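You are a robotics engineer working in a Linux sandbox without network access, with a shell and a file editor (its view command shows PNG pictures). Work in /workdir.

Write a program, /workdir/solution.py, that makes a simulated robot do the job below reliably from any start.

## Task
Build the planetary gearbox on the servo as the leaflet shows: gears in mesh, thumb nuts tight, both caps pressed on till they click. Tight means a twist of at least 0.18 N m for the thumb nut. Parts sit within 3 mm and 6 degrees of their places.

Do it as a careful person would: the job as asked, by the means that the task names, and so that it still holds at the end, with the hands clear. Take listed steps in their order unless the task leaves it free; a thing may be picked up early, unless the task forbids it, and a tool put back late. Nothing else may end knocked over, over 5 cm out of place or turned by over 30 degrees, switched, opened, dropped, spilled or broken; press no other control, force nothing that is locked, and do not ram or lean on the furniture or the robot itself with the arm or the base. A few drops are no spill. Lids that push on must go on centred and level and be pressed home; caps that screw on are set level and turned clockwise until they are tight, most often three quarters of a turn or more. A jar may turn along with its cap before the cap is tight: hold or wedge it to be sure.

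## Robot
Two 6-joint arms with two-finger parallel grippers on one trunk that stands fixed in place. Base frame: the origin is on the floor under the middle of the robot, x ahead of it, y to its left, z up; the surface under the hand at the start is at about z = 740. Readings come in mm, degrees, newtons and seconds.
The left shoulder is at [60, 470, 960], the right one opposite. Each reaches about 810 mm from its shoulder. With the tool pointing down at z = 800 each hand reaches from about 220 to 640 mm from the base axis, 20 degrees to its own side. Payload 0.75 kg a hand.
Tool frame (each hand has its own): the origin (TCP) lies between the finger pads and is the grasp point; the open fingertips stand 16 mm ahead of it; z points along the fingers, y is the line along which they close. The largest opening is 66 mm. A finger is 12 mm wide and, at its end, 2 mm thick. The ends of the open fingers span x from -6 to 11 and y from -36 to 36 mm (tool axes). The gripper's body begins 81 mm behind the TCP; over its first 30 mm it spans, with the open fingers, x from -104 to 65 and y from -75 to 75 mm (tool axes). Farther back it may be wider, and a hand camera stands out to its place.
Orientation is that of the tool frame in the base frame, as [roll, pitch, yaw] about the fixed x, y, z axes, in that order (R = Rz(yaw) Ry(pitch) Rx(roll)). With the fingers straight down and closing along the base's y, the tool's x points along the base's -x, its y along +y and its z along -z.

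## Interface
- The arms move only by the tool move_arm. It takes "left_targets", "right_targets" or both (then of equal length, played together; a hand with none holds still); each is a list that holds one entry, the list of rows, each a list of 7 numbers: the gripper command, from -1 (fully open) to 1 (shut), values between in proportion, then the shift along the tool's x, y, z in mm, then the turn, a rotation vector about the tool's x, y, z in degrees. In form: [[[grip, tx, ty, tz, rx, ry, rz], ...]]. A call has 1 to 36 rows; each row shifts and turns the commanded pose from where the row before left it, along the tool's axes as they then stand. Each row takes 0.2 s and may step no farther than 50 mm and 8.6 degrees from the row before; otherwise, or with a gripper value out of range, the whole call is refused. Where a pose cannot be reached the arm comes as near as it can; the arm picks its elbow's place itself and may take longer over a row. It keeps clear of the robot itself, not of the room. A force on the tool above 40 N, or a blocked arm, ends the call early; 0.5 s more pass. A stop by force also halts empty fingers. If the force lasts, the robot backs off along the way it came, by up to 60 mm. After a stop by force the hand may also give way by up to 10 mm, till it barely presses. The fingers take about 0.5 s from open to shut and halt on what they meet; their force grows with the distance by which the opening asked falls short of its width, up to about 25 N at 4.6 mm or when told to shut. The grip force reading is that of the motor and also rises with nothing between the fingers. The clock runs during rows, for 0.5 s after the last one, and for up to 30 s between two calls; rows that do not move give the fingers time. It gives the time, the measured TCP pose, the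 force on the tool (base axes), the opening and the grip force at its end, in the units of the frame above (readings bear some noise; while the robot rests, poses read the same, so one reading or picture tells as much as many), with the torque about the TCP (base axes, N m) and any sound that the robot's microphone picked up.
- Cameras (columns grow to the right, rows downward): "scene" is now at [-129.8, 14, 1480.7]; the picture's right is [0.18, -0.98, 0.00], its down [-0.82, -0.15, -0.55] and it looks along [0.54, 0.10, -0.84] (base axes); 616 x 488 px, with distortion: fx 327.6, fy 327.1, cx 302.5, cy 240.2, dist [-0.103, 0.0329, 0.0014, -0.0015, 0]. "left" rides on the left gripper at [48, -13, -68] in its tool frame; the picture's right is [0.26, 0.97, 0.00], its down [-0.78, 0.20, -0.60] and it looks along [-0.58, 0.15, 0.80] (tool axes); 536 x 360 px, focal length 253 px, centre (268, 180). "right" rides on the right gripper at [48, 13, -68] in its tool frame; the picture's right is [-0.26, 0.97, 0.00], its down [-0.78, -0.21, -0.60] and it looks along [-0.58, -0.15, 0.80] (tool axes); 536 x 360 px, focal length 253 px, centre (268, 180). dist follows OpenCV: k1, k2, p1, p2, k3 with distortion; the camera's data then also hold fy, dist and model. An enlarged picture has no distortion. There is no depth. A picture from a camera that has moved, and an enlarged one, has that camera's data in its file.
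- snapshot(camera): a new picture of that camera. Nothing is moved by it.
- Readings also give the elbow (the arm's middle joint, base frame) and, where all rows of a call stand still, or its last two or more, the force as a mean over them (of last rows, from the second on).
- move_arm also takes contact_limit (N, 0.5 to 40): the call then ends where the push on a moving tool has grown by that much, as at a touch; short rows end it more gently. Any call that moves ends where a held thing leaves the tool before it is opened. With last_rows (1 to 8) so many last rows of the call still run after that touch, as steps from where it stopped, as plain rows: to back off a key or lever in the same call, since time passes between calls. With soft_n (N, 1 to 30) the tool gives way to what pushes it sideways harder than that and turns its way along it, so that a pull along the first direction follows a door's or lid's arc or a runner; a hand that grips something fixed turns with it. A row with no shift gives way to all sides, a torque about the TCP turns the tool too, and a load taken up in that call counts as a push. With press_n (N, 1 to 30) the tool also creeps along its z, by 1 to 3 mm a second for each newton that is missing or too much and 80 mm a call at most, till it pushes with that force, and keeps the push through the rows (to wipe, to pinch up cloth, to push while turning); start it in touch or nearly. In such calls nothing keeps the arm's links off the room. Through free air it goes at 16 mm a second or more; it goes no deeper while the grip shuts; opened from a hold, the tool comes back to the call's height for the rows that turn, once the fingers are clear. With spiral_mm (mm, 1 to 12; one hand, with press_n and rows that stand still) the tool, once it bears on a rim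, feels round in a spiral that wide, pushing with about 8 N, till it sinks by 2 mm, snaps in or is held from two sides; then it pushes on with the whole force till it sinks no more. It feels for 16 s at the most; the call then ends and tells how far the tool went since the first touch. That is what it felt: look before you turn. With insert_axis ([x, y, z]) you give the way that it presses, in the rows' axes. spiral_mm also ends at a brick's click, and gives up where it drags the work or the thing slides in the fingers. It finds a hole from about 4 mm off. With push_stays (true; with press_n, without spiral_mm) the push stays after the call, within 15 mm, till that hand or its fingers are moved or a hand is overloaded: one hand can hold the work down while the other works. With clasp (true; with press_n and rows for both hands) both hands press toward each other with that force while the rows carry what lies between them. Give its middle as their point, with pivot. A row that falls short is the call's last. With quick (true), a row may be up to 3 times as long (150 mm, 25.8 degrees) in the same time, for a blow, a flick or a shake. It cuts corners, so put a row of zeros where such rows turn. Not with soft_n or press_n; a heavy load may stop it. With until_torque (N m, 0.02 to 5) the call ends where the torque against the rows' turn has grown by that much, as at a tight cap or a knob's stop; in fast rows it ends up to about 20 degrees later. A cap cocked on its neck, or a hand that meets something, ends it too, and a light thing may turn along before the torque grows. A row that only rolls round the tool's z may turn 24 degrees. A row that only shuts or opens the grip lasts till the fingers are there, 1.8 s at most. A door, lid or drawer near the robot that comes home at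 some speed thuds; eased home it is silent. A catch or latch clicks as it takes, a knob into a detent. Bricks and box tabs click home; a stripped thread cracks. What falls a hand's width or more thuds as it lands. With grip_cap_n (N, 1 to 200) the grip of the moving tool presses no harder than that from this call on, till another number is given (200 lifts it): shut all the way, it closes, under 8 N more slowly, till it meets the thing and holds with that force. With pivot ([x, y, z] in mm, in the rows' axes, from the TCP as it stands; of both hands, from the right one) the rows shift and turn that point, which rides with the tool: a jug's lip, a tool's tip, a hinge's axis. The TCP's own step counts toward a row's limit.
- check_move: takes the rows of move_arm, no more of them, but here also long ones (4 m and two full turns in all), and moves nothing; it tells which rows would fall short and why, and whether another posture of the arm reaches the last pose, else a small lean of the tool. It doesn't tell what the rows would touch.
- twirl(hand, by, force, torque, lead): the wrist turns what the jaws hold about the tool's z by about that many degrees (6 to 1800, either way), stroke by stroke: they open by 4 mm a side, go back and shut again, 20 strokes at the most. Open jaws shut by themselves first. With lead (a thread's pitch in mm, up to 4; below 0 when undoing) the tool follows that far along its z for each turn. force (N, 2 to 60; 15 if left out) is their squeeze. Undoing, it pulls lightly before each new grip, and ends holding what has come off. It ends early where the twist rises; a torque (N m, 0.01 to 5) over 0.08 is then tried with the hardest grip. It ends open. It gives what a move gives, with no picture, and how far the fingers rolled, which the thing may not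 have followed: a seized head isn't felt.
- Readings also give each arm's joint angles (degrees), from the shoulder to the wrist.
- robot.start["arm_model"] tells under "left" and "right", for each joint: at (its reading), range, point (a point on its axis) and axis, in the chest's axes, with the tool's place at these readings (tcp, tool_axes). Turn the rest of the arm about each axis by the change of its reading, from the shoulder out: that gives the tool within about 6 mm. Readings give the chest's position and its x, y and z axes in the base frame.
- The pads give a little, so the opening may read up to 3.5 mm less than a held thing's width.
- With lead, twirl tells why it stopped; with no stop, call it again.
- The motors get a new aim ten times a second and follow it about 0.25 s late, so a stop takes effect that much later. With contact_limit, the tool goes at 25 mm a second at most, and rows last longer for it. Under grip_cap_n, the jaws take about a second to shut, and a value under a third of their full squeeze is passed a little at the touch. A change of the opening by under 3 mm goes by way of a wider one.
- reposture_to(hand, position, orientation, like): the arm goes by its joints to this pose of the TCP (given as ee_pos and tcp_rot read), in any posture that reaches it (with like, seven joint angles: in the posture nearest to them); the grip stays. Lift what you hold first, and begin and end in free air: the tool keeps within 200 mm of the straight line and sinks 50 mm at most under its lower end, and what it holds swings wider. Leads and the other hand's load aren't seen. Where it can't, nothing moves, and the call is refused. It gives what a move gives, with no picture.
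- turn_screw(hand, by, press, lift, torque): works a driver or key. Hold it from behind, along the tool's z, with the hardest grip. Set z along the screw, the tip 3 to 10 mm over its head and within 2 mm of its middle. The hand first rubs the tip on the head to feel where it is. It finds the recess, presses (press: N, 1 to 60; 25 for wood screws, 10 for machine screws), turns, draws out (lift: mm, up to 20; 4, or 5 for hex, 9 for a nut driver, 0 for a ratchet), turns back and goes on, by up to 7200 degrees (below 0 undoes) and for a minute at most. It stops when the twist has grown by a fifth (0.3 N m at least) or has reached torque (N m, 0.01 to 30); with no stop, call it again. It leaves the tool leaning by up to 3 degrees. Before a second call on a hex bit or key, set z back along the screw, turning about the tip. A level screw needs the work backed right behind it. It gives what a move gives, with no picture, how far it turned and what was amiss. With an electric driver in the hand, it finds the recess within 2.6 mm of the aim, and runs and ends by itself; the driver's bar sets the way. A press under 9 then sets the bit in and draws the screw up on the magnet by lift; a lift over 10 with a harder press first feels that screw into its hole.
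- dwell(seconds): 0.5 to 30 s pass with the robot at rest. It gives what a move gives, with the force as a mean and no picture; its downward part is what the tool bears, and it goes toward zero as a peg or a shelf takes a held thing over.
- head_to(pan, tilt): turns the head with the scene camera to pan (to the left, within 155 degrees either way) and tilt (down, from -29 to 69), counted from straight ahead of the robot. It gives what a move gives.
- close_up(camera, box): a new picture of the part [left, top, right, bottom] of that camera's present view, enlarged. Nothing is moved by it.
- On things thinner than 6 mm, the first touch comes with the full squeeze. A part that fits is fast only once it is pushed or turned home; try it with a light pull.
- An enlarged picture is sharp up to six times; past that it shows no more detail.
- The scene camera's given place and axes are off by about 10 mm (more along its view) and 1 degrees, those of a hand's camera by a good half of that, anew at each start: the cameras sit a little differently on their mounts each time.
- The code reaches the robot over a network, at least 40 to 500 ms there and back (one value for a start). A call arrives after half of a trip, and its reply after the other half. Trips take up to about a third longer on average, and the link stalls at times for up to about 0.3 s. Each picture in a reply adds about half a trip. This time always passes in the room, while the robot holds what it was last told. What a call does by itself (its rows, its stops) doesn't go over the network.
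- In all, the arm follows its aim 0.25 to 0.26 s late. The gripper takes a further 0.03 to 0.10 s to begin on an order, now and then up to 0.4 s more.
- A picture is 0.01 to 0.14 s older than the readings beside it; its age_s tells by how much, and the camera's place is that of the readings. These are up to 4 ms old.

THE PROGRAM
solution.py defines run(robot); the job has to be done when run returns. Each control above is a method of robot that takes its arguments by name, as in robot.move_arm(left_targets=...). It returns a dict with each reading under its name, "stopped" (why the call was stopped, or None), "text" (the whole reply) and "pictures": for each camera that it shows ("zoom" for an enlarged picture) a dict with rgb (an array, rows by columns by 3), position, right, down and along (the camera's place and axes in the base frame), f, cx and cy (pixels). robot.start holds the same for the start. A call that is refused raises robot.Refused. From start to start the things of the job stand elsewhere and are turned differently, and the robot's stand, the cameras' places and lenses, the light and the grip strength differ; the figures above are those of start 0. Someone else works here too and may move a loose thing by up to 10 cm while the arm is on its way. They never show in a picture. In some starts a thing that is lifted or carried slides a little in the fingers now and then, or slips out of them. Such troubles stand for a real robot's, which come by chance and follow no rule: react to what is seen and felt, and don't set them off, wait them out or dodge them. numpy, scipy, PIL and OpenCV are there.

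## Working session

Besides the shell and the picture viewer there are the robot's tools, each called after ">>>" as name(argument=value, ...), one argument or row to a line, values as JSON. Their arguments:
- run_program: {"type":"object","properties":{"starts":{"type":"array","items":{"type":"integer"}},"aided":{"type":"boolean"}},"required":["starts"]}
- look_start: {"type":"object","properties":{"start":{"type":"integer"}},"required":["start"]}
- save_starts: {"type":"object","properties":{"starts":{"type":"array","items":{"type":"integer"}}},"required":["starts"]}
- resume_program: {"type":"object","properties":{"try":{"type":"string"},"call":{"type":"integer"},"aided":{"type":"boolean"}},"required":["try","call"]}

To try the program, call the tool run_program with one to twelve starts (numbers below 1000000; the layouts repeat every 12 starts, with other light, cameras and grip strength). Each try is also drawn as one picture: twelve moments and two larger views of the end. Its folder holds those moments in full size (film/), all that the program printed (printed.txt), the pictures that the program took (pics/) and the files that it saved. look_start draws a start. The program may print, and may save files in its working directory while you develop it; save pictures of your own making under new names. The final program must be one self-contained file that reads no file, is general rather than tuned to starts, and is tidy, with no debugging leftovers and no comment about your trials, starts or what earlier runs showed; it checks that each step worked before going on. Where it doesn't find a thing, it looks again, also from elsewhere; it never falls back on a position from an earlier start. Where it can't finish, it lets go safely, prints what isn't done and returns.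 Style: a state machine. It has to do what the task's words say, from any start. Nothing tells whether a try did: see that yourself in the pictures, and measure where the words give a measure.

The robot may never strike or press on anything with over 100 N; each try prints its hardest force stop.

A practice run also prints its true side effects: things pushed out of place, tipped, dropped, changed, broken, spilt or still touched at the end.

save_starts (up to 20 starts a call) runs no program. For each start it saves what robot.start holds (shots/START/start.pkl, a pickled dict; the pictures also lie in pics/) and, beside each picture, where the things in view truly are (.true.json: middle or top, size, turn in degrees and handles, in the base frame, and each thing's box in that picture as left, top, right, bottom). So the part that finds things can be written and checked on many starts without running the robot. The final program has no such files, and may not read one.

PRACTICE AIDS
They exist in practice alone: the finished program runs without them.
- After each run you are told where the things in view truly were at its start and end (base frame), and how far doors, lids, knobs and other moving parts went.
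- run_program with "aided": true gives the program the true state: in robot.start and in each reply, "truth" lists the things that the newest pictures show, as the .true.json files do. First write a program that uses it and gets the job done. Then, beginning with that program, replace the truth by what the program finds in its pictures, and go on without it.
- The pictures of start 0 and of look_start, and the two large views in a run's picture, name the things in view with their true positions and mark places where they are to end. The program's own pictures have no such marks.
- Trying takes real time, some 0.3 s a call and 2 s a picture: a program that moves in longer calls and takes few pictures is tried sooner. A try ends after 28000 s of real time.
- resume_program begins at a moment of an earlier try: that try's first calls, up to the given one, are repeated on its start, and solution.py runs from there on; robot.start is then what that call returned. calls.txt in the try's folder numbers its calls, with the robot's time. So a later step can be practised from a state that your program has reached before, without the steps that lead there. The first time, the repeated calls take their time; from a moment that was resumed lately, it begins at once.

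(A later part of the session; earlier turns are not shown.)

```bash
cd /workdir/dev; cat src/60_bench.py src/70_plan.py | grep -v '#D$'
```

```text
# ---------------------------------------------------------------- the bench and the loose parts

TABLE_HEIGHT, BOARD_THICKNESS, BOARD_HALF = 740.0, 9.0, np.array([140.0, 315.0])
MAP_ORIGIN, MAP_CELL, MAP_SIZE = np.array([120.0, -480.0]), 2.0, (380, 570)


class Part:
    """A loose part: its pose has the origin at its foot and z along its axis. One that is `aboard` lies on the servo."""

    def __init__(self, kind, pose, score=0.8, evidence=0.0):
        self.kind, self.pose, self.score, self.evidence = kind, pose, score, evidence
        self.inspected = self.aboard = False
        if kind is SLEEVE and pose[2, 2] < -0.5:
            self.pose = self.overturned

    @property
    def middle(self):
        return place(self.pose, (0, 0, self.kind.height / 2))

    @property
    def overturned(self):
        """The pose with the origin at its top and z toward its foot."""
        return self.pose @ frame((0, 0, self.kind.height), rot("y", 180))

    def apart(self, point):
        return np.hypot(*(self.middle[:2] - point[:2]))


class Board:
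    """The edges of the board, with the origin in the middle of its top."""

    def edges(self, eye):
        corners = np.c_[BOARD_HALF * [(1, 1), (-1, 1), (-1, -1), (1, -1)], np.zeros(4)]
        found = []
        for a, b in zip(corners, np.roll(corners, -1, axis=0)):
            points = np.linspace(a, b, 60)[2:-2]
            facing = np.cross(b - a, eye - a)[2] < 0
            for drop, weight in ((0, 0.4), (BOARD_THICKNESS, 1.0)) if facing else ((0, 1.0),):
                found.append((points - (0, 0, drop), np.tile((b - a) / norm(b - a), (len(points), 1)), np.full(len(points), weight)))
        return [np.concatenate(part) for part in zip(*found)]


class Bench:
    """The table, the board on it and the large things round them, mapped from one picture."""

    def __init__(self, view, servo):
        self.top, self.table = servo[2, 3], servo[2, 3] - BOARD_THICKNESS
        self.board = frame(servo[:3, 3])
        if not self.track(view, 90, 150):
            raise Trouble("the board is not to be seen")
        flat = self._from_above(view, view.coloured(TABLE_COLOUR), self.table)
        flat |= self.inland(self._grid(self.top)).reshape(MAP_SIZE) > -8
        taken = cv2.morphologyEx(1 - flat, cv2.MORPH_OPEN, disc(32 / MAP_CELL))
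        taken = np.pad(taken[8:-8, 8:-8], 8, constant_values=1)
        self.room = MAP_CELL * (cv2.distanceTransform(1 - taken, cv2.DIST_L2, 5) - cv2.distanceTransform(taken, cv2.DIST_L2, 5))

    def track(self, view, turn, reach):
        """Notes where the board lies, up to so many degrees and mm from where it was. Tells whether it shows."""
        poses = [inv(view.eye) @ self.board @ frame(axes=rot("z", yaw)) for yaw in range(-turn, turn + 1, 2)]
        fit = search(view, Board(), poses, doubt([100, 100, 1, 0.1, 0.1, 3]), reach, 6)[0]
        if fit.score > 0.35:
            self.board = levelled(view.eye @ fit.pose)
            self.board[2, 3] = self.top
        return fit.score > 0.35

    @staticmethod
    def _grid(height):
        cells = np.indices(MAP_SIZE).reshape(2, -1).T
        return np.c_[MAP_ORIGIN + MAP_CELL * cells, np.full(len(cells), height)]

    def _from_above(self, view, mask, height):
        pixels = view.pixels(self._grid(height)).reshape(*MAP_SIZE, 2).astype(np.float32)
        return cv2.remap(mask, pixels, None, cv2.INTER_NEAREST)

    @staticmethod
    def _cells(points):
        cells = np.round((np.asarray(points)[..., :2] - MAP_ORIGIN) / MAP_CELL).astype(int)
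        return tuple(np.moveaxis(np.clip(cells, 0, np.subtract(MAP_SIZE, 1)), -1, 0))

    def inland(self, points):
        """How far points lie within the board's edge; below zero outside it."""
        local = (np.asarray(points)[..., :2] - self.board[:2, 3]) @ self.board[:2, :2]
        return (BOARD_HALF - np.abs(local)).min(axis=-1)

    def downhill(self, point):
        """The bearing that leads straight over the board's nearest edge."""
        local = (point[:2] - self.board[:2, 3]) @ self.board[:2, :2]
        axis = np.argmin(BOARD_HALF - np.abs(local))
        return bearing(self.board[:2, axis] * local[axis])

    def level(self, points, margin=0.0):
        return np.where(self.inland(points) > -margin, self.top, self.table)

    def clear(self, points):
        """How far points are from the large things round the work; below zero among them."""
        return self.room[self._cells(points)]


def resting(kind, view, pixel, axes, level):
    """The pose of a part whose middle shows at a pixel and whose lowest point is at a level."""
    centre = np.array([0, 0, kind.height / 2])
    return frame(view.meet(pixel, level - ((kind.hull - centre) @ axes[2]).min()) - axes @ centre, axes)


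def likeness(view, kind, pose):
    """How well a part's patch in the picture agrees with the pixels of its colour, from 0 to 1."""
    inside = np.bitwise_or.reduce([view.patch(place(pose, piece)) for piece in kind.pieces])
    band = int(np.clip(4 * view.f / pose[2, 3], 2, 25))
    x, y, width, height = cv2.boundingRect(inside)
    box = np.s_[max(y - band, 0):y + height + band, max(x - band, 0):x + width + band]
    inside, free, mask = inside[box], view.free[box], view.coloured(kind.colour)[box]
    around = cv2.dilate(inside, disc(band)) - inside
    within, without = ((mask * free * region).sum() / max((free * region).sum(), 1) for region in (inside, around))
    return np.clip((within - without) / kind.vivid, 0, 1)


def wrong_way_up(view, pose):
    """Whether the magnet cap shows its red bore where a pose has its grey magnet, or the other way round."""
    facing = -pose[:3, 2] @ pose[:3, 3] / norm(pose[:3, 3])
    middle = view.patch(place(pose, drum((2.2, MAGNET.height * (facing > 0))))) * view.free
    grey = (view.coloured(GREY) * middle).sum()
    return abs(facing) > 0.25 and (grey < 0.2 * middle.sum() if facing > 0 else grey > 0.8 * middle.sum())


def judged(view, kind, fit):
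    """The part that a fit stands for, scored by its edges and its colour."""
    alike = likeness(view, kind, fit.pose)
    part = Part(kind, view.eye @ fit.pose, fit.score * min(1, 0.4 + fit.share) * alike ** 0.5, fit.evidence * alike)
    if kind is MAGNET and wrong_way_up(view, fit.pose):
        part.pose = part.overturned
    return part


def tipped(tilt, way, yaw=0.0):
    """The axes of a part that leans by an angle toward a bearing."""
    return rot("z", way) @ rot("y", tilt) @ rot("z", yaw - way)


def fit_part(view, kind, pixel, bench, slack, thorough, known=None):
    """The part of a kind that shows within `slack` mm of a pixel: upright, or if `thorough` in any posture."""
    spot = view.meet(pixel, bench.top + kind.height / 2)
    inland = bench.inland(spot)
    levels = [level for level, near in ((bench.top, inland > -slack - 8), (bench.table, inland < slack + 8)) if near]

    def attempt(attitudes, levels, deviations, keep):
        poses = [inv(view.eye) @ resting(kind, view, pixel, axes, level) for axes in attitudes for level in levels]
        spread = doubt(deviations, frame((0, 0, kind.height / 2)))
        return [judged(view, kind, fit) for fit in search(view, kind.shape, poses, spread, slack, keep)]

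    upright = [rot("z", yaw) for yaw in (range(0, 120, 6) if kind is COVER else [0])]
    found = [part for level in levels for part in attempt(upright, [level], [20, 20, 1.5, 1, 1, 4], 2)]
    for part in found:
        inland = bench.inland(part.middle)
        if inland < -2 if part.middle[2] > bench.top + (kind.height - BOARD_THICKNESS) / 2 else inland > 3 - kind.radius:
            part.score *= 0.85
    best = max(found, key=lambda part: part.score)
    if thorough:
        attitudes = []
        if abs(bench.inland(best.pose[:3, 3])) < kind.radius + 6:
            attitudes += [(tilt, bench.downhill(spot)) for tilt in (8, 16, 24, 35, 50, 65) if tilt * kind.radius < 900]
        if best.score < 0.7 and kind.lying:
            attitudes += [(tilt, way) for tilt in [25] * (kind is not SLEEVE) + kind.lying for way in range(0, 360, 8)]
        others = attempt([rot("y", 180)], levels, [20, 20, 1.5, 1, 1, 4], 2) if kind.lying else []
        if attitudes:
            others += attempt([tipped(*attitude, bearing(best.pose[:2, 0])) for attitude in attitudes], levels[-1:], [5, 5, 5, 8, 8, 4], 14)
        if known is not None and lean(known) > 3:
            others += fit_anyhow(view, kind, [known], 4, 2)
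        best = max([best] + others, key=lambda part: part.evidence * (1.12 if part is best else 1))
        sunk = bench.level(best.middle, -kind.radius) - place(best.pose, kind.hull)[:, 2].min()
        if lean(best.pose) > 60 and sunk > 0:
            best.pose = frame(view.meet(view.pixels(best.middle[None])[0], best.middle[2] + sunk) - best.middle) @ best.pose
    return best


def fit_anyhow(view, kind, poses, reach, keep):
    """The parts of a kind that show near some poses, whatever they rest on."""
    spread = doubt([6, 6, 6, 8, 8, 4], frame((0, 0, kind.height / 2)))
    return [judged(view, kind, fit) for fit in search(view, kind.shape, [inv(view.eye) @ pose for pose in poses], spread, reach, keep)]


def fit_fallen(view, kind, middles, reach, known=None):
    """The part of a kind that shows in any posture with its middle within `reach` mm of one of some points."""
    if kind.lying:
        attitudes = [(0, 0), (180, 0)] + [(tilt, way) for tilt in {25, 55, 90, 125} for way in range(0, 360, 20)]
    else:
        attitudes = [(tilt, way, yaw) for tilt, ways in ((0, 1), (10, 6), (22, 12)) for way in np.arange(ways) * 360 / ways
                     for yaw in range(0, 120 if kind is COVER else 1, 20)]
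    view.focus(kind.colour, 6)
    poses = [frame(middle, tipped(*attitude)) @ frame((0, 0, -kind.height / 2)) for middle in middles for attitude in attitudes]
    found = fit_anyhow(view, kind, poses, reach, 16) + ([] if known is None else fit_anyhow(view, kind, [known], reach, 2))
    centre = frame((0, 0, kind.height / 2))
    for part in sorted(found, key=lambda part: -part.evidence)[:3]:
        rocked = [part.pose @ centre @ nudge([0, 0, 0, x, y, 0]) @ inv(centre) for x in range(-14, 15, 7) for y in range(-14, 15, 7)]
        found += fit_anyhow(view, kind, rocked, 4, 4)
    return max(found, key=lambda part: part.evidence)


def spot_parts(view, kind, bench, thorough=False):
    """The parts of a kind that the patches of its colour in a picture turn out to be."""
    scale = view.f / norm(view.meet(view.size / 2, bench.top) - view.eye[:3, 3])
    width = kind.waist if kind is COVER else 2 * kind.radius
    mask = cv2.morphologyEx(view.coloured(kind.colour) * view.free, cv2.MORPH_OPEN, disc(max(1, (1.8 if kind in (SLEEVE, COVER) else 0.7) * scale)))
    mask = cv2.morphologyEx(mask, cv2.MORPH_CLOSE, disc((5 if kind is COVER else 2) * scale))
    count, labels, stats, centres = cv2.connectedComponentsWithStats(mask)
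    found = []
    for label in range(1, count):
        spot = view.meet(centres[label], bench.top + kind.height / 2)
        area = stats[label, cv2.CC_STAT_AREA] * (norm(spot - view.eye[:3, 3]) / view.f) ** 2
        fill = area / (width * (0.75 * kind.height + 0.55 * width))
        if (0.25 if kind is COVER else 0.12) < fill < 3.2 and bench.clear(spot) > (-50 if thorough else -12):
            seeds = [centres[label]]
            if fill > 1.3:
                pixels = np.argwhere(labels == label)[:, ::-1].astype(np.float32)
                seeds += list(cv2.kmeans(pixels, 2, None, (3, 10, 0.5), 2, cv2.KMEANS_PP_CENTERS)[2])
            found += [fit_part(view, kind, seed, bench, 6 + 0.35 * kind.radius, thorough) for seed in seeds]
    return found


def sift(parts, eye, least=0.25):
    """The likeliest parts that can lie there together, as seen from an eye."""
    kept = []
    for part in sorted(parts, key=lambda part: -part.score - 0.25 * (part.kind.radius > 20)):
        sight = part.middle - eye
        crowded = any(norm(np.cross(sight, other.middle - eye)) / norm(sight) < min(other.kind.radius, 24) + 1
                      or other.kind is RING and 36 < part.apart(other.middle) < 57
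                      or other.kind is COVER and part.kind is SLEEVE and part.apart(other.middle) < 74 for other in kept)
        if part.score > least and not crowded:
            kept.append(part)
    return kept
# ---------------------------------------------------------------- planning grasps and ways

HOVER, OVERTURNED, WORST_GRASP = 55.0, 135.0, 75.0
TILTS = (0, 12, 24, 34, 42, 49, 52, 55, 62, 70, 78, 90, -24, -34, -42, -48, -56, -66, -76, -90)
HAND_BODY = np.array(
    [(x, y, z) for x, z in ((-32, -81), (-5, -81), (22, -81), (-32, -105), (22, -105)) for y in np.linspace(-75, 75, 9)]
    + [(x, y, z) for x, z in ((-55, -90), (-80, -92), (-104, -94), (-106, -112), (-100, -130)) for y in (-24, 0, 24)]
    + [(x, y, z) for x, z in ((40, -68), (56, -65), (65, -73), (65, -90), (45, -110)) for y in (-25, 0, 25)]
    + [(*polar(42, angle), z) for angle in range(0, 360, 45) for z in (-150, -195, -240)], float)


def hand_points(width, fine=False):
    """Points that outline the hand in the tool's frame, the fingertips first; no thin post passes between `fine` ones."""
    fingers = Fingers(width)
    slices = [fingers.corners(side, back) for back in (range(0, 66, 5) if fine else (0, 7, 14, 24, 36, 50, 65)) for side in (-1, 1)]
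    faces = [np.linspace(corners[k], corners[k + 2], 8)[1:-1] for corners in slices for k in (0, 1) if fine]
    return np.vstack(slices + faces + [HAND_BODY])


def bulk(part):
    """Upright cylinders (x, y, radius, top, bottom) that hold a part."""
    if part.kind is RING:
        return [(x, y, 8, z, 0) for x, y, z in place(part.pose, drum((48, RING.height)))]
    if lean(part.pose) < 10:
        return [(*part.pose[:2, 3], radius, part.pose[2, 3] + top, 0) for radius, _, top in part.kind.drums]
    hull = place(part.pose, part.kind.hull)
    return [(*part.middle[:2], norm(hull[:, :2] - part.middle[:2], axis=1).max(), hull[:, 2].max(), 0)]


def servo_bulk(servo):
    """Upright cylinders that hold the servo and all that can be on it."""
    x, y, foot = servo[:3, 3]
    return [(x, y, 67, foot + 38, 0), (x, y, SERVO_RADIUS + 1, foot + 93, foot + 38), (x, y, 24, foot + 102, 0)]


def servo_pieces(servo, mounted):
    """Upright cylinders that follow the servo and the parts on it closely, for a hand that has to go in between."""
    posts = [(*place(servo, (x, y, 0))[:2], radius, servo[2, 3] + top, 0) for x, y, radius, _, top in servo_shape().solids]
    posts += [post for kind, point in mounted for post in bulk(Part(kind, servo @ frame(point)))]
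    return [(x, y, radius - (3.5 if radius in (8, 17) else 1), top - 2, 0) for x, y, radius, top, _ in posts]


class Space:
    """What a hand must keep clear of: the bench, upright cylinders on it, and tool poses at which a grasp has failed."""

    def __init__(self, bench, posts, failures=()):
        self.bench, self.posts, self.failures = bench, np.array([(0, 0, 0, 0, 0)] + posts, float), failures

    def gap_to_things(self, points):
        x, y, radius, top, bottom = self.posts.T[:, :, None]
        upright = np.maximum(points[:, 2] - top, bottom - points[:, 2])
        return np.maximum(np.hypot(points[:, 0] - x, points[:, 1] - y) - radius, upright).min()

    def gap_to_bench(self, points):
        return (points[:, 2] - self.bench.level(points, 2)).min()

    def trespass(self, points):
        """How deep low points reach in among the large things, whose heights are not known."""
        return np.minimum(8 - self.bench.clear(points), (self.bench.table + 110 - points[:, 2]) / 2).max()

    def crowding(self, pose, points):
        """A cost that grows as the hand comes near things."""
        points = place(pose, points)
        return (max(0, 7 - self.gap_to_things(points)) ** 2 + max(0, 7 - self.gap_to_bench(points[24:])) ** 2
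                + 4 * max(0, 1 - self.gap_to_bench(points[:24])) ** 2 + 0.8 * max(0, self.trespass(points)))


def upright_frame(pose):
    """A part's pose with the spin about its own axis taken out."""
    tilt = np.cross((0, 0, 1), pose[:3, 2])
    axis = tilt / norm(tilt) if norm(tilt) > 1e-6 else np.array([1.0, 0, 0])
    return frame(pose[:3, 3], nudge(np.r_[0, 0, 0, axis * lean(pose)])[:3, :3])


class Grasp:
    """A way to take a part: the fingers close across `yaw`, and lean by `tilt` about the line along which they close."""

    def __init__(self, arm, part, yaw, tilt, reverse=False):
        self.arm, self.part, self.yaw, self.tilt, self.cost = arm, part, yaw, tilt, np.inf
        kind = part.kind
        self.part_pose = base = part.overturned if reverse else part.pose
        self.waist, hold = kind.waist, kind.hold
        radius, bottom, top = max(kind.drums)
        if lean(base) > OVERTURNED:
            base, self.waist, hold = part.overturned, 2 * radius, max(kind.height - bottom - 9, 2)
        elif abs(tilt) > 72 and top - bottom > 5:
            self.waist, hold = 2 * radius, (bottom + top) / 2 - 4
        elif part.aboard:
            hold = kind.height - 5.5
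        self.opening = min(self.waist + (8 if part.aboard else 14), OPEN_WIDTH)
        cos, sin = np.abs(polar(1, tilt))
        self.pose = (upright_frame(base) @ frame((0, 0, hold + 4 * cos + 5 * sin), rot("z", yaw))
                     @ frame((0, 48.5 * (kind is RING), 0), rot("y", -tilt) @ FINGERS_DOWN)
                     @ frame((-(kind is not NUT) * 1.5 - 2 * sin, 0, -12)))
        self.grip = inv(self.pose) @ self.part_pose

    def assess(self, space):
        """Notes and returns how awkward and how crowded the grasp is, and how badly the camera sees the part before it."""
        if self.pose[2, 2] < -0.54:
            self.cost = max(awkwardness(self.arm, self.pose), awkwardness(self.arm, self.backed(HOVER)))
        if self.cost < np.inf:
            points, backs = hand_points(self.opening, self.part.aboard), range(0, 56, 6) if self.part.aboard else (0, 25, HOVER)
            sight = np.linspace(self.part.middle, (self.backed(HOVER) @ self.arm.mount)[:3, 3], 8)[1:]
            self.cost += (max(space.crowding(self.backed(back), points) for back in backs) * (0.6 if self.part.aboard else 1)
                          + np.clip(space.trespass(sight) - 8, 0, 20) + np.clip(4 - space.gap_to_things(sight), 0, 12)
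                          + 0.15 * abs(self.tilt) + 20 * (release(self.part.kind, self.grip) >= 90)
                          + 12 * sum(norm(gap(failure, self.pose)) < 24 for failure in space.failures))
            if self.part.kind is COVER:
                self.cost += 0.8 * max(0, abs(wrap(bearing(inv(self.grip)[:3, 0]), 120)) - 26)    # else no stud hole shows
        return self.cost

    def backed(self, distance):
        return backed(self.pose, distance)

    def sweep(self):
        """The points that the hand passes through on its way in."""
        return np.vstack([place(self.backed(back), hand_points(self.opening)) for back in (0, 25, HOVER)])


def backed(pose, distance):
    """A tool pose drawn back, half along the fingers and half upward."""
    way = np.array([0, 0, 1]) - pose[:3, 2]
    return frame(way * distance / norm(way)) @ pose


def awkwardness(arm, pose):
    """A cost for joint angles near their limits; infinite beyond them."""
    joints = arm.solve(pose)
    if (joints < JOINT_LOW).any() or (joints > JOINT_HIGH).any():
        return np.inf
    return 0.03 * abs(joints[5]) + 0.04 * abs(joints[3]) + 0.4 * max(0, 40 - joints[2]) + 0.4 * max(0, 26 - joints[4])


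def grasps(arm, part, space, tilts=TILTS):
    """The grasps that an arm can make, cheapest first. A lying sleeve may be taken by either end."""
    leaning = lean(part.pose)
    lying = 60 < leaning < OVERTURNED
    swing = bearing(part.pose[:3, 2] if 30 < leaning < 150 else part.middle - arm.shoulder)
    tilts = [tilt for tilt in tilts if (30 < abs(tilt) < 56 if leaning > OVERTURNED else lying or abs(tilt) < 56)]
    found = [Grasp(arm, part, swing + yaw, tilt, reverse) for yaw in range(-180, 180, 15) for tilt in tilts
             for reverse in {False, lying and part.kind is SLEEVE}]
    return sorted((grasp for grasp in found if grasp.assess(space) < WORST_GRASP), key=lambda grasp: grasp.cost)


def slant(grip):
    """The angle between the fingers and the axis of a part that they hold at the pose `grip`."""
    return np.degrees(np.arctan2(grip[0, 2], -grip[2, 2]))


def release(kind, grip):
    """The lean at which a held part is let go. One that the hand cannot stand upright is laid on its side, to be taken anew."""
    rest = max(0, abs(slant(grip)) - (48 if slant(grip) > 0 else 53))
    return rest if rest <= kind.steady else max(90, abs(slant(grip)) - 46)


def footing(kind, grip):
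    """The frame (tool axes) that lies on the bench when a part, held at the pose `grip`, is put down."""
    axes = rot("y", np.sign(slant(grip)) * release(kind, grip)) @ grip[:3, :3]
    hull = place(grip, kind.hull) @ axes
    return frame(axes @ np.r_[hull[:, :2].mean(axis=0), hull[:, 2].min()], axes)


def righting(arm, part, space):
    """How hard it is for an arm to take a lying part so that it can stand it upright."""
    tilts = [(0, 62), (180, -56), (0, min(50 + part.kind.steady, 90))]
    return min(50, *(Grasp(arm, part, bearing(part.pose[:3, 2]) + yaw, tilt).assess(space) for yaw, tilt in tilts))


def way(arm, start, goal, space, points):
    """The stops of the lowest way from one tool pose to another that passes clear over things, level if it can be; or None."""
    ends = [place(pose, points) for pose in (start, goal)]
    near = max(0, *map(space.trespass, ends))
    level_ways = [(height - start[2, 3], height - goal[2, 3]) for height in max(start[2, 3], goal[2, 3]) + np.arange(0, 200, 12)]
    for rises in level_ways + sorted(itertools.product((0, 25, 60, 110), repeat=2), key=sum):
        up, over = (arm.within_reach(raised(pose, rise)) for pose, rise in zip((start, goal), rises))
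        legs = [arm.line(a, b, 25, 12) for a, b in ((start, up), (up, over), (over, goal))]
        joints = np.array([arm.solve(pose) for leg in legs for pose in leg])
        if (joints[:, 3:] < JOINT_LOW[3:] - 2).any() or (joints[:, 3:] > JOINT_HIGH[3:] + 4).any():
            continue
        rising, level, sinking = (np.vstack([place(pose, points) for pose in leg]) for leg in legs)
        if (space.gap_to_things(level) > 14 and space.gap_to_bench(level) > 14 and space.trespass(level) <= near
                and all(space.gap_to_things(leg) > min(space.gap_to_things(end), 10) - 3 for leg, end in zip((rising, sinking), ends))):
            return [up, over, goal]
    return None
```

```bash
cd /workdir/dev; cat src/80_cell.py | grep -v '#D$'
```

```text
# ---------------------------------------------------------------- seeing and handling parts

HEAD_PAN, HEAD_TILT = 10, 50
PARKS = {"left": np.array([330.0, 480.0, 1000.0]), "right": np.array([330.0, -400.0, 1000.0])}
TILES = [(x, y) for x in (350, 620) for y in (380, 100, -180)]


class Load:
    """A part in a hand, with its pose in the tool's frame."""

    def __init__(self, kind, pose, width):
        self.kind, self.pose, self.width = kind, pose, width

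    @property
    def straight(self):
        """Whether its axis lies along the fingers, foot first."""
        return self.pose[2, 2] < -0.96


class Cell:
    """The robot, what it knows of the scene, and the steps that move loose parts about."""

    def __init__(self, robot):
        self.robot = robot
        self.arms = self.left, self.right = Arm(robot, "left"), Arm(robot, "right")
        self.scene = Camera(robot, "scene", robot.start["pictures"]["scene"])
        self.eye = self.servo = self.bench = self.lost = None
        self.mounted, self.parts, self.ghosts, self.failures, self.reserved = [], [], [], [], []

    def missing(self, kind):
        """How many parts of a kind are not yet on the servo."""
        return kind.count - sum(other is kind for other, _ in self.mounted)

    def likeliest(self, kind):
        """The surest sightings of a kind, no more than there can be loose parts of it."""
        return sorted((part for part in self.parts if part.kind is kind), key=lambda part: -part.score)[:self.missing(kind)]

    def nearer_arm(self, point):
        return min(self.arms, key=lambda arm: arm.distance(point))

    def reach(self, part):
        return self.nearer_arm(part.middle).distance(part.middle)

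    def clutter(self, without=None):
        return [post for part in self.parts if part is not without for post in bulk(part)]

    def space(self, without=None):
        return Space(self.bench, servo_bulk(self.servo) + self.clutter(without))

    def space_round(self, part):
        """What a hand must keep clear of to take a part."""
        servo = servo_pieces(self.servo, self.mounted) if part.aboard else servo_bulk(self.servo)
        return Space(self.bench, servo + self.clutter(part), self.failures)

    # getting to know the scene

    def calibrate(self):
        """Finds the servo, then the errors of cameras and joints from pictures of it and of the fingers."""
        fingers = {}
        for arm in self.arms:
            arm.synchronise()
            sights = []
            for width in (26, OPEN_WIDTH):
                arm.jaws(width)
                view = arm.camera.look(arm.mount, (0, 0, -6), 14 + 0.3 * width)
                sights.insert(0, (view, Fingers(arm.width)))
            fingers[arm] = fit_fingers(sights, arm.mount)
            arm.move(arm.stance(PARKS[arm.side]))
        self.robot.head_to(pan=HEAD_PAN, tilt=HEAD_TILT)
        self.eye = camera_pose(self.robot.snapshot(camera="scene")["pictures"]["scene"])
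        shape = servo_shape()
        view, close, fit = self.find_servo(TABLE_HEIGHT + BOARD_THICKNESS, 20)
        servo = self.eye @ fit.pose
        self.scene.grey = view.grey = plate_colour(close, servo)
        calibration = Calibration(self.arms, self.eye, frame(servo[:3, 3], rot("z", bearing(servo[:3, 0]))), fit)
        for arm in self.arms:
            calibration.add_fingers(arm, fingers[arm])
        calibration.solve()
        for arm in self.arms:
            greys = []
            for pose in viewpoints(arm, calibration.servo[:3, 3] + (0, 0, 55), 7 if arm is self.left else 5):
                arm.move(pose)
                near = arm.look(calibration.servo[:3, 3] + (0, 0, 55), 125)
                seen = [inv(near.eye) @ calibration.servo @ frame(axes=rot("z", yaw)) for yaw in (-4, 0, 4)]
                fit = fit_servo(near, [near.eye @ scaled(pose, factor) for pose in seen for factor in (0.95, 1, 1.05)],
                                shape, doubt([30, 30, 30, 5, 5, 5]), 45)
                if fit.score > 0.36:
                    calibration.add_servo(arm, arm.joints, fit)
                    greys.append(plate_colour(near, near.eye @ fit.pose))
            arm.camera.grey = np.median(greys, axis=0)
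            arm.move(arm.stance(PARKS[arm.side]))
        misses = calibration.solve()
        self.eye = view.eye = calibration.eye
        self.servo = calibration.servo
        self.bench = Bench(view, self.servo)

    def find_servo(self, height, slack):
        """Searches the bench for the servo with the scene camera. Returns a wide view, a close one and the fit in that."""
        shape = servo_shape(self.mounted)
        view = self.scene.look(self.eye, (480, 100, height), 400)
        seeds = [frame((x, y, height), rot("z", yaw)) for x in (400, 520, 640) for y in range(-120, 361, 120) for yaw in range(0, 120, 20)]
        servo = self.eye @ fit_servo(view, seeds, shape, doubt([40, 40, 0.4 * slack, 1, 1, 15]), 80).pose
        close = self.scene.look(self.eye, servo[:3, 3] + (0, 0, 45), 120)
        fit = fit_servo(close, [servo @ frame(axes=rot("z", yaw)) for yaw in range(-60, 60, 6)], shape,
                        doubt([40, 40, slack, 0.1 * slack, 0.1 * slack, 10]), 15)
        if fit.score < 0.3:
            raise Trouble("the servo is not to be seen")
        return view, close, fit

    def track_servo(self):
        """Notes where the servo stands, if it has been moved."""
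        view = self.scene.look(self.eye, self.servo[:3, 3] + (0, 0, 45), 120)
        self.servo[2, 3] = self.bench.top
        fit = fit_servo(view, [self.servo], servo_shape(self.mounted), doubt([5, 5, 2, 0.5, 0.5, 3]), 5)
        if fit.score < 0.45 or norm(gap(self.servo, self.eye @ fit.pose)[:2]) > 5:
            servo = self.eye @ self.find_servo(self.bench.top, 2)[2].pose
            yaw = bearing(self.servo[:3, 0]) + wrap(bearing(servo[:3, 0]) - bearing(self.servo[:3, 0]), 120)
            self.servo = frame((*servo[:2, 3], self.bench.top), rot("z", yaw))

    def park(self, arm):
        if norm(arm.tool[:3, 3] - PARKS[arm.side]) > 40:
            self.travel(arm, arm.stance(PARKS[arm.side]))

    def servo_hull(self):
        top = max([PLATE_TOP] + [z + kind.height for kind, (_, _, z) in self.mounted])
        return place(self.servo, drum((67, 0), (SERVO_RADIUS, 38), (SERVO_RADIUS, top)))

    def mask_servo(self, view):
        view.blank(place(inv(view.eye), self.servo_hull()), 2)

    def survey(self):
        """Looks over the whole bench for loose parts; those that the servo hides are kept in mind."""
        for arm in self.arms:
            self.park(arm)
        self.track_servo()
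        self.bench.track(self.scene.look(self.eye, (480, 100, self.bench.top), 400), 8, 50)
        found = []
        for x, y in TILES:
            view = self.scene.look(self.eye, (x, y, self.bench.top), 170)
            self.mask_servo(view)
            found += [part for kind in KINDS if self.missing(kind) for part in spot_parts(view, kind, self.bench)]
        found = sift(self.discount(found), self.eye[:3, 3], 0.2)
        shade = cv2.convexHull(view.pixels(self.servo_hull()).astype(np.float32))
        for old in self.parts:
            again = [part for part in found if part.kind is old.kind and part.apart(old.middle) < 18]
            hidden_by_servo = cv2.pointPolygonTest(shade, view.pixels(old.middle[None])[0].tolist(), True) > -8
            if old.inspected if again else hidden_by_servo:
                found = [part for part in found if part not in again] + [old]
        self.parts = found
        self.parts = [part for part in found if part.score > 0.45 or part in self.likeliest(part.kind) and self.reach(part) < 730]

    def discount(self, parts):
        """Lowers the score of parts that a closer look has failed to find before."""
        for part in parts:
            part.score *= 0.6 ** sum(ghost.kind is part.kind and ghost.apart(part.middle) < 12 for ghost in self.ghosts)
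        return parts

    def mask_mounted(self, view, kind):
        for point in [point for other, point in self.mounted if other is kind]:
            for piece in kind.pieces:
                view.blank(place(inv(view.eye) @ self.servo @ frame(point), piece), 1)

    def hunt(self, kind):
        """Looks from two sides for a part that has fallen on the servo."""
        arm, found = self.left, []
        levels = np.arange(PLATE_TOP, self.servo_hull()[:, 2].max() - self.servo[2, 3] + 10, 16) + min(kind.radius, kind.height) / 2
        middles = place(self.servo, [(*polar(radius, angle), level) for level in levels
                                     for radius, angle in [(0, 0)] + [(48, angle) for angle in range(0, 360, 60)]])
        for roll in (-75, 75):
            self.travel(arm, arm.within_reach(arm.stance(place(self.servo, (0, 0, 185)), 0, roll) @ frame((25, 0, 0))))
            self.see_servo(arm, (0, 0, 60), 5)
            view = arm.look(place(self.servo, (0, 0, 60)), 85)
            self.mask_mounted(view, kind)
            found.append(fit_fallen(view, kind, middles, 30))
        best = max(self.discount(found), key=lambda part: part.score)
        best.aboard = best.apart(self.servo[:3, 3]) < SERVO_RADIUS + 5 and best.middle[2] > self.servo[2, 3] + PLATE_TOP
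        if best.aboard and best.score > (0.42 if norm(found[0].middle - found[1].middle) < 9 else 0.62):
            self.parts = [part for part in self.parts if not part.aboard] + [best]

    def sweep(self, kind):
        """Looks for a part from elsewhere, with the hands' cameras. Tells whether one was found."""
        behind = self.servo[:3, 3] + (110, 0, 0)
        for point in [behind] + [np.array([x, y, self.bench.top]) for x in (230, 340, 500, 660) for y in (420, 220, 20, -180)]:
            arm = self.nearer_arm(point)
            arm.grip, near = -1, point[0] < 250 and arm.distance(point) < 400
            short = -40 if near else max(90, arm.distance(point) - 560)
            self.travel(arm, arm.stance(point + np.r_[polar(-short, bearing(point - arm.shoulder)), 190], -25 if near else 10))
            view = arm.look()
            self.mask_servo(view)
            known = [part for part in self.parts if part.kind is not kind]
            found = sift(known + self.discount(spot_parts(view, kind, self.bench, True)), view.eye[:3, 3], 0.35)
            found = [part for part in found if part.kind is kind and self.reach(part) < 790]
            if found:
                self.parts += found
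                return True
        return False

    # moving about

    def outline(self, arm):
        """The points of a hand and its load, in the tool's frame."""
        points = hand_points(arm.width)
        return np.vstack([points, place(arm.held.pose, arm.held.kind.hull)]) if arm.held else points

    def travel(self, arm, goal, space=None):
        other = self.right if arm is self.left else self.left
        if norm(goal[:3, 3] - PARKS[arm.side]) > 1:
            self.park(other)
        arm.synchronise()
        stops = way(arm, arm.tool, goal, space or self.space(), self.outline(arm))
        if stops is None:
            raise Trouble("there is no clear way for the hand")
        arm.move(*stops, step=30 if arm.held else 45)

    def withdraw(self, arm):
        """Lifts a hand clear of things, and notes whether its load is still there."""
        if arm.held and abs(arm.width - arm.held.width) > 6:
            arm.held, self.lost = None, arm.held.kind
        if not arm.held and arm.width < OPEN_WIDTH - 10:
            arm.jaws(arm.width + 8)
        arm.relax()
        low = place(arm.tool, self.outline(arm))[:, 2].min()
        top = self.bench.top + (112 if norm(arm.tool[:2, 3] - self.servo[:2, 3]) < 100 else 45)
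        if low < top:
            arm.move(arm.within_reach(raised(arm.tool, top - low)), step=8)

    def inspect(self, arm, part):
        """Looks at a part from close by and notes its pose. Tells whether it is there."""
        kind = part.kind
        view = arm.look(part.middle, kind.radius + 28)
        known = part.pose if part.inspected or part.aboard else None
        if part.aboard:
            self.mask_mounted(view, kind)
            seen = fit_fallen(view, kind, [part.middle], 12, known)
        else:
            self.mask_servo(view)
            seen = fit_part(view, kind, view.pixels(part.middle[None])[0], self.bench, 20, True, known)
        if kind is SLEEVE and lean(seen.pose) > 60 and seen.pose[:3, 2] @ part.pose[:3, 2] < 0:
            seen.pose = seen.overturned
        if seen.score > 0.38:
            part.pose = seen.pose if lean(seen.pose) > 3 else levelled(seen.pose)
            part.score, part.inspected = seen.score, True
        return seen.score > 0.38

    def pick(self, grasp):
        """Takes a part and lifts it."""
        arm, part = grasp.arm, grasp.part
        part.pose = grasp.part_pose
        arm.grip = 1 - 2 * grasp.opening / OPEN_WIDTH
        self.travel(arm, grasp.backed(HOVER), self.space_round(part) if part.aboard else None)
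        if not self.inspect(arm, part):
            self.parts.remove(part)
            self.ghosts.append(part)
            raise Trouble(f"the {part.kind.name} is not where it was seen")
        planned, grasp = grasp, Grasp(arm, part, grasp.yaw, grasp.tilt)
        change = gap(planned.pose, grasp.pose)
        crowded = planned.cost + 20 < grasp.assess(self.space_round(part)) < np.inf
        if norm(change[:3]) > 6 or norm(change[3:]) > 6 or crowded or not arm.reaches(grasp.pose, -2) or grasp.waist != planned.waist:
            raise Rethink(f"the {part.kind.name} lies otherwise than it seemed")
        self.failures.append(grasp.pose)
        self.close_on(grasp)
        self.failures.pop()
        self.parts.remove(part)
        arm.move(arm.within_reach(grasp.backed(HOVER)), step=12)
        if part.aboard:
            self.withdraw(arm)

    def close_on(self, grasp):
        """Goes down over a part and grips it."""
        arm, part = grasp.arm, grasp.part
        depth = place(part.pose, part.kind.hull)[:, 2].max() - place(grasp.pose, FINGERTIP)[2]
        above = arm.within_reach(grasp.backed(depth + 7))
        arm.move(above)
        arm.settle(above, 2, 3)
        arm.move(grasp.pose, step=5, ease=2)
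        arm.settle(grasp.pose, 2.5 if part.aboard else 1.0 if part.kind is NUT else 1.4, 3.0 if part.aboard else 1.0)
        arm.jaws(0)
        if not -6 < arm.width - grasp.waist < 2:
            arm.jaws(grasp.opening)
            part.inspected = False
            raise Trouble(f"the fingers missed the {part.kind.name}")
        pose = inv(arm.tool) @ part.pose
        pose[1, 3] = (inv(grasp.pose) @ part.pose)[1, 3]
        arm.held = Load(part.kind, pose, arm.width)

    def see_load(self, arm):
        """Measures how the held part sits in the fingers."""
        load = arm.held
        kind = load.kind
        view = arm.look(place(arm.tool @ load.pose, (0, 0, kind.height / 2)), kind.radius + 14)
        grip = frame(place(inv(load.pose), (0, 0, 12)), load.pose[:3, :3].T)
        prior = inv(arm.mount) @ load.pose
        if kind is RING:
            spread, slides = doubt([1.5, 0.5, 0.7, 0.7, 2, 2], grip), [0]
        else:
            spread, slides = doubt([2, 0.5, 2, 1, 3, 3], grip), [-3, 0, 3]
        fit = search(view, kind.shape, [prior @ frame((0, 0, slide)) for slide in slides], spread, 6)[0]
        if fit.score < 0.62:
            slips = [grip @ nudge([0, 0, slide, 0, swing, 0]) @ inv(grip) for slide in range(-3, 13, 3) for swing in range(-40, 41, 8)]
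            fit = max(fit, search(view, kind.shape, [prior @ slip for slip in slips], spread, 10, 6)[0], key=lambda fit: fit.evidence)
        if fit.score < 0.4:
            raise Trouble(f"the {kind.name} does not show in the fingers")
        load.pose = arm.mount @ fit.pose

    def see_servo(self, arm, point, slack=3.0):
        """Measures the servo's pose as this hand's camera sees it near a point of it."""
        view = arm.look(place(self.servo, np.multiply(point, [0.5, 0.5, 0]) + [0, 0, 60]), 70)
        for piece in arm.held.kind.pieces if arm.held else ():
            view.blank(place(inv(arm.mount) @ arm.held.pose, piece))
        self.servo[2, 3] = self.bench.top
        shape, spread = servo_shape(self.mounted), doubt([slack, slack, 1, 0.4, 0.4, slack / 2], frame(point))
        fit = fit_servo(view, [self.servo], shape, spread, 2 * slack)
        if fit.score < 0.5:
            turned = [self.servo @ frame(axes=rot("z", yaw)) for yaw in range(-24, 25, 4)]
            fit = max(fit, fit_servo(view, turned, shape, 4 * spread, 25), key=lambda fit: fit.evidence)
        turned = [view.eye @ fit.pose @ frame(axes=rot("z", yaw)) for yaw in range(-30, 31, 2)]
        fit = max(fit, fit_servo(view, turned, shape, spread, 3), key=lambda found: found.evidence + 12 * (found is fit))
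        if fit.score < 0.32:
            raise Trouble("the servo is not where it was")
        self.servo = levelled(view.eye @ fit.pose @ frame(point)) @ frame(-np.array(point))

    def spots(self, part):
        """Level places in the left arm's reach where a part could stand, and the room that other parts leave there."""
        radius = part.kind.radius + 6 * (lean(part.pose) > OVERTURNED)
        grid = np.array([(x, y, 0.0) for x in range(230, 640, 12) for y in range(-120, 461, 12)])
        grid[:, 2], inland = self.bench.level(grid), self.bench.inland(grid)
        reach = norm(grid[:, :2] - self.left.shoulder[:2], axis=1)
        keep = ((inland > radius + 8) | (inland < -radius - 10)) & (self.bench.clear(grid) > 18 + radius / 2)
        keep &= (reach > 260) & (reach < 562)
        for centre, width in [(self.servo[:3, 3], SERVO_RADIUS + 22)] + self.reserved:
            keep &= norm(grid[:, :2] - centre[:2], axis=1) > width + max(radius, 14) + 4
        grid = grid[keep]
        rooms = [norm(grid[:, :2] - other.middle[:2], axis=1) - other.kind.radius - radius for other in self.parts if other is not part]
        return grid, np.array(rooms + [np.full(len(grid), 99.0)])

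    def landing(self, arm, part, grip, start):
        """The cost and the tool's pose for standing a part, held at the pose `grip`, in a free place; or None."""
        space, (spots, rooms) = self.space(part), self.spots(part)
        spots, room = spots[rooms.min(axis=0) > 10], rooms.min(axis=0)[rooms.min(axis=0) > 10]
        costs = 0.02 * norm(spots - start[:3, 3], axis=1) + 0.25 * np.maximum(36 - room, 0)
        points, roll, foot = hand_points(part.kind.waist + 12), arm.solve(start)[5], footing(part.kind, grip)
        laid, chosen, found = release(part.kind, grip) >= 90, [], []
        for k in np.argsort(costs):
            if len(chosen) < 24 and arm.distance(spots[k]) < 720 and all(norm(spots[k] - spot) > 30 for spot in chosen):
                poses = [frame(spots[k], rot("z", yaw)) @ inv(foot) for yaw in range(0, 360, 15)]
                poses = [(max(awkwardness(arm, pose), awkwardness(arm, backed(pose, HOVER))), pose) for pose in poses]
                poses = [(cost + costs[k] + max(space.crowding(backed(pose, back), points) for back in (0, 25, HOVER))
                          + 0.01 * abs(arm.solve(pose)[5] - roll)
                          + (0.6 * righting(self.left, Part(part.kind, pose @ grip), space) if laid else 0), pose)
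                         for cost, pose in poses if cost < np.inf]
                found += poses
                chosen += [spots[k]] * bool(poses)
        points = np.vstack([points, place(grip, part.kind.hull)])
        for cost, pose in sorted(found, key=lambda option: option[0])[:30]:
            if cost < WORST_GRASP and way(arm, raised(start, 40 * part.aboard), backed(pose, 24), space, points):
                return cost, pose
        return None

    def plan_ferry(self, part):
        """The best grasp, of either arm, with which a part can be stood in a free place."""
        space, best = self.space_round(part), None
        options = [grasp for arm in self.arms for grasp in grasps(arm, part, space)]
        tried = []
        for grasp in sorted(options, key=lambda grasp: grasp.cost):
            if best and grasp.cost + 6 > best[0] or tried.count((grasp.arm, grasp.tilt)) > 1:
                continue
            tried.append((grasp.arm, grasp.tilt))
            landing = self.landing(grasp.arm, part, grasp.grip, grasp.backed(HOVER))
            if landing and (not best or grasp.cost + landing[0] < best[0]):
                best = grasp.cost + landing[0], grasp
        return best

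    def squatters(self, arm, part):
        """The loose parts that must go for an arm to have a place to stand a part in. That place is reserved."""
        spots, rooms = self.spots(part)
        far = norm(spots[:, :2] - arm.shoulder[:2], axis=1) > 640
        best = np.argmin((rooms < 20).sum(axis=0) + 9 * far + 0.002 * norm(spots - part.middle, axis=1))
        self.reserved.append((spots[best], part.kind.radius + 20))
        return [other for other, room in zip((other for other in self.parts if other is not part), rooms) if room[best] < 20]

    def hindrances(self, part):
        """The loose parts that keep a part from being moved, and whether the servo does."""
        for arm in self.arms:
            others = grasps(arm, part, self.space_round(part)) and self.squatters(arm, part)
            if others:
                return others, False
        spaces = [(other, Space(self.bench, bulk(other))) for other in self.parts if other is not part]
        servo, options = Space(self.bench, [] if part.aboard else servo_bulk(self.servo)), []
        for grasp in [grasp for arm in self.arms for grasp in grasps(arm, part, Space(self.bench, []))[:80]]:
            points = grasp.sweep()
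            others, barred = [other for other, space in spaces if space.gap_to_things(points) < 5], servo.gap_to_things(points) < 5
            if others or barred:
                options.append((grasp.cost + 12 * len(others) + 30 * barred, others, barred))
        return min(options, key=lambda option: option[0])[1:] if options else ([], False)

    def put_down(self, arm):
        """Stands the held part in a free place."""
        load = arm.held
        part = Part(load.kind, arm.tool @ load.pose)
        landing = self.landing(arm, part, load.pose, arm.tool)
        if not landing:
            raise Trouble(f"there is no place for the {load.kind.name}")
        spot = landing[1] @ footing(load.kind, load.pose)
        self.travel(arm, backed(landing[1], 24))
        self.see_load(arm)
        foot = footing(load.kind, load.pose)
        goal = frame(spot[:3, 3], levelled(arm.tool @ foot)[:3, :3]) @ inv(foot)
        if norm(gap(landing[1], goal)[3:]) > 8:
            raise Rethink(f"the {load.kind.name} has shifted in the fingers")
        arm.move(raised(goal, 6))
        arm.settle(raised(goal, 6), 3, 2, 2)
        arm.move(raised(goal, -2), step=2)
        part.pose = raised(arm.tool, spot[2, 3] - (arm.tool @ foot)[2, 3]) @ load.pose
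        if release(load.kind, load.pose) < 90:
            part.pose = frame(spot[:3, 3], rot("z", bearing(part.pose[:3, 0])))
        arm.jaws(load.width + 13)
        arm.held = None
        self.parts.append(part)
        arm.move(arm.within_reach(backed(arm.tool, HOVER)), step=15)
```

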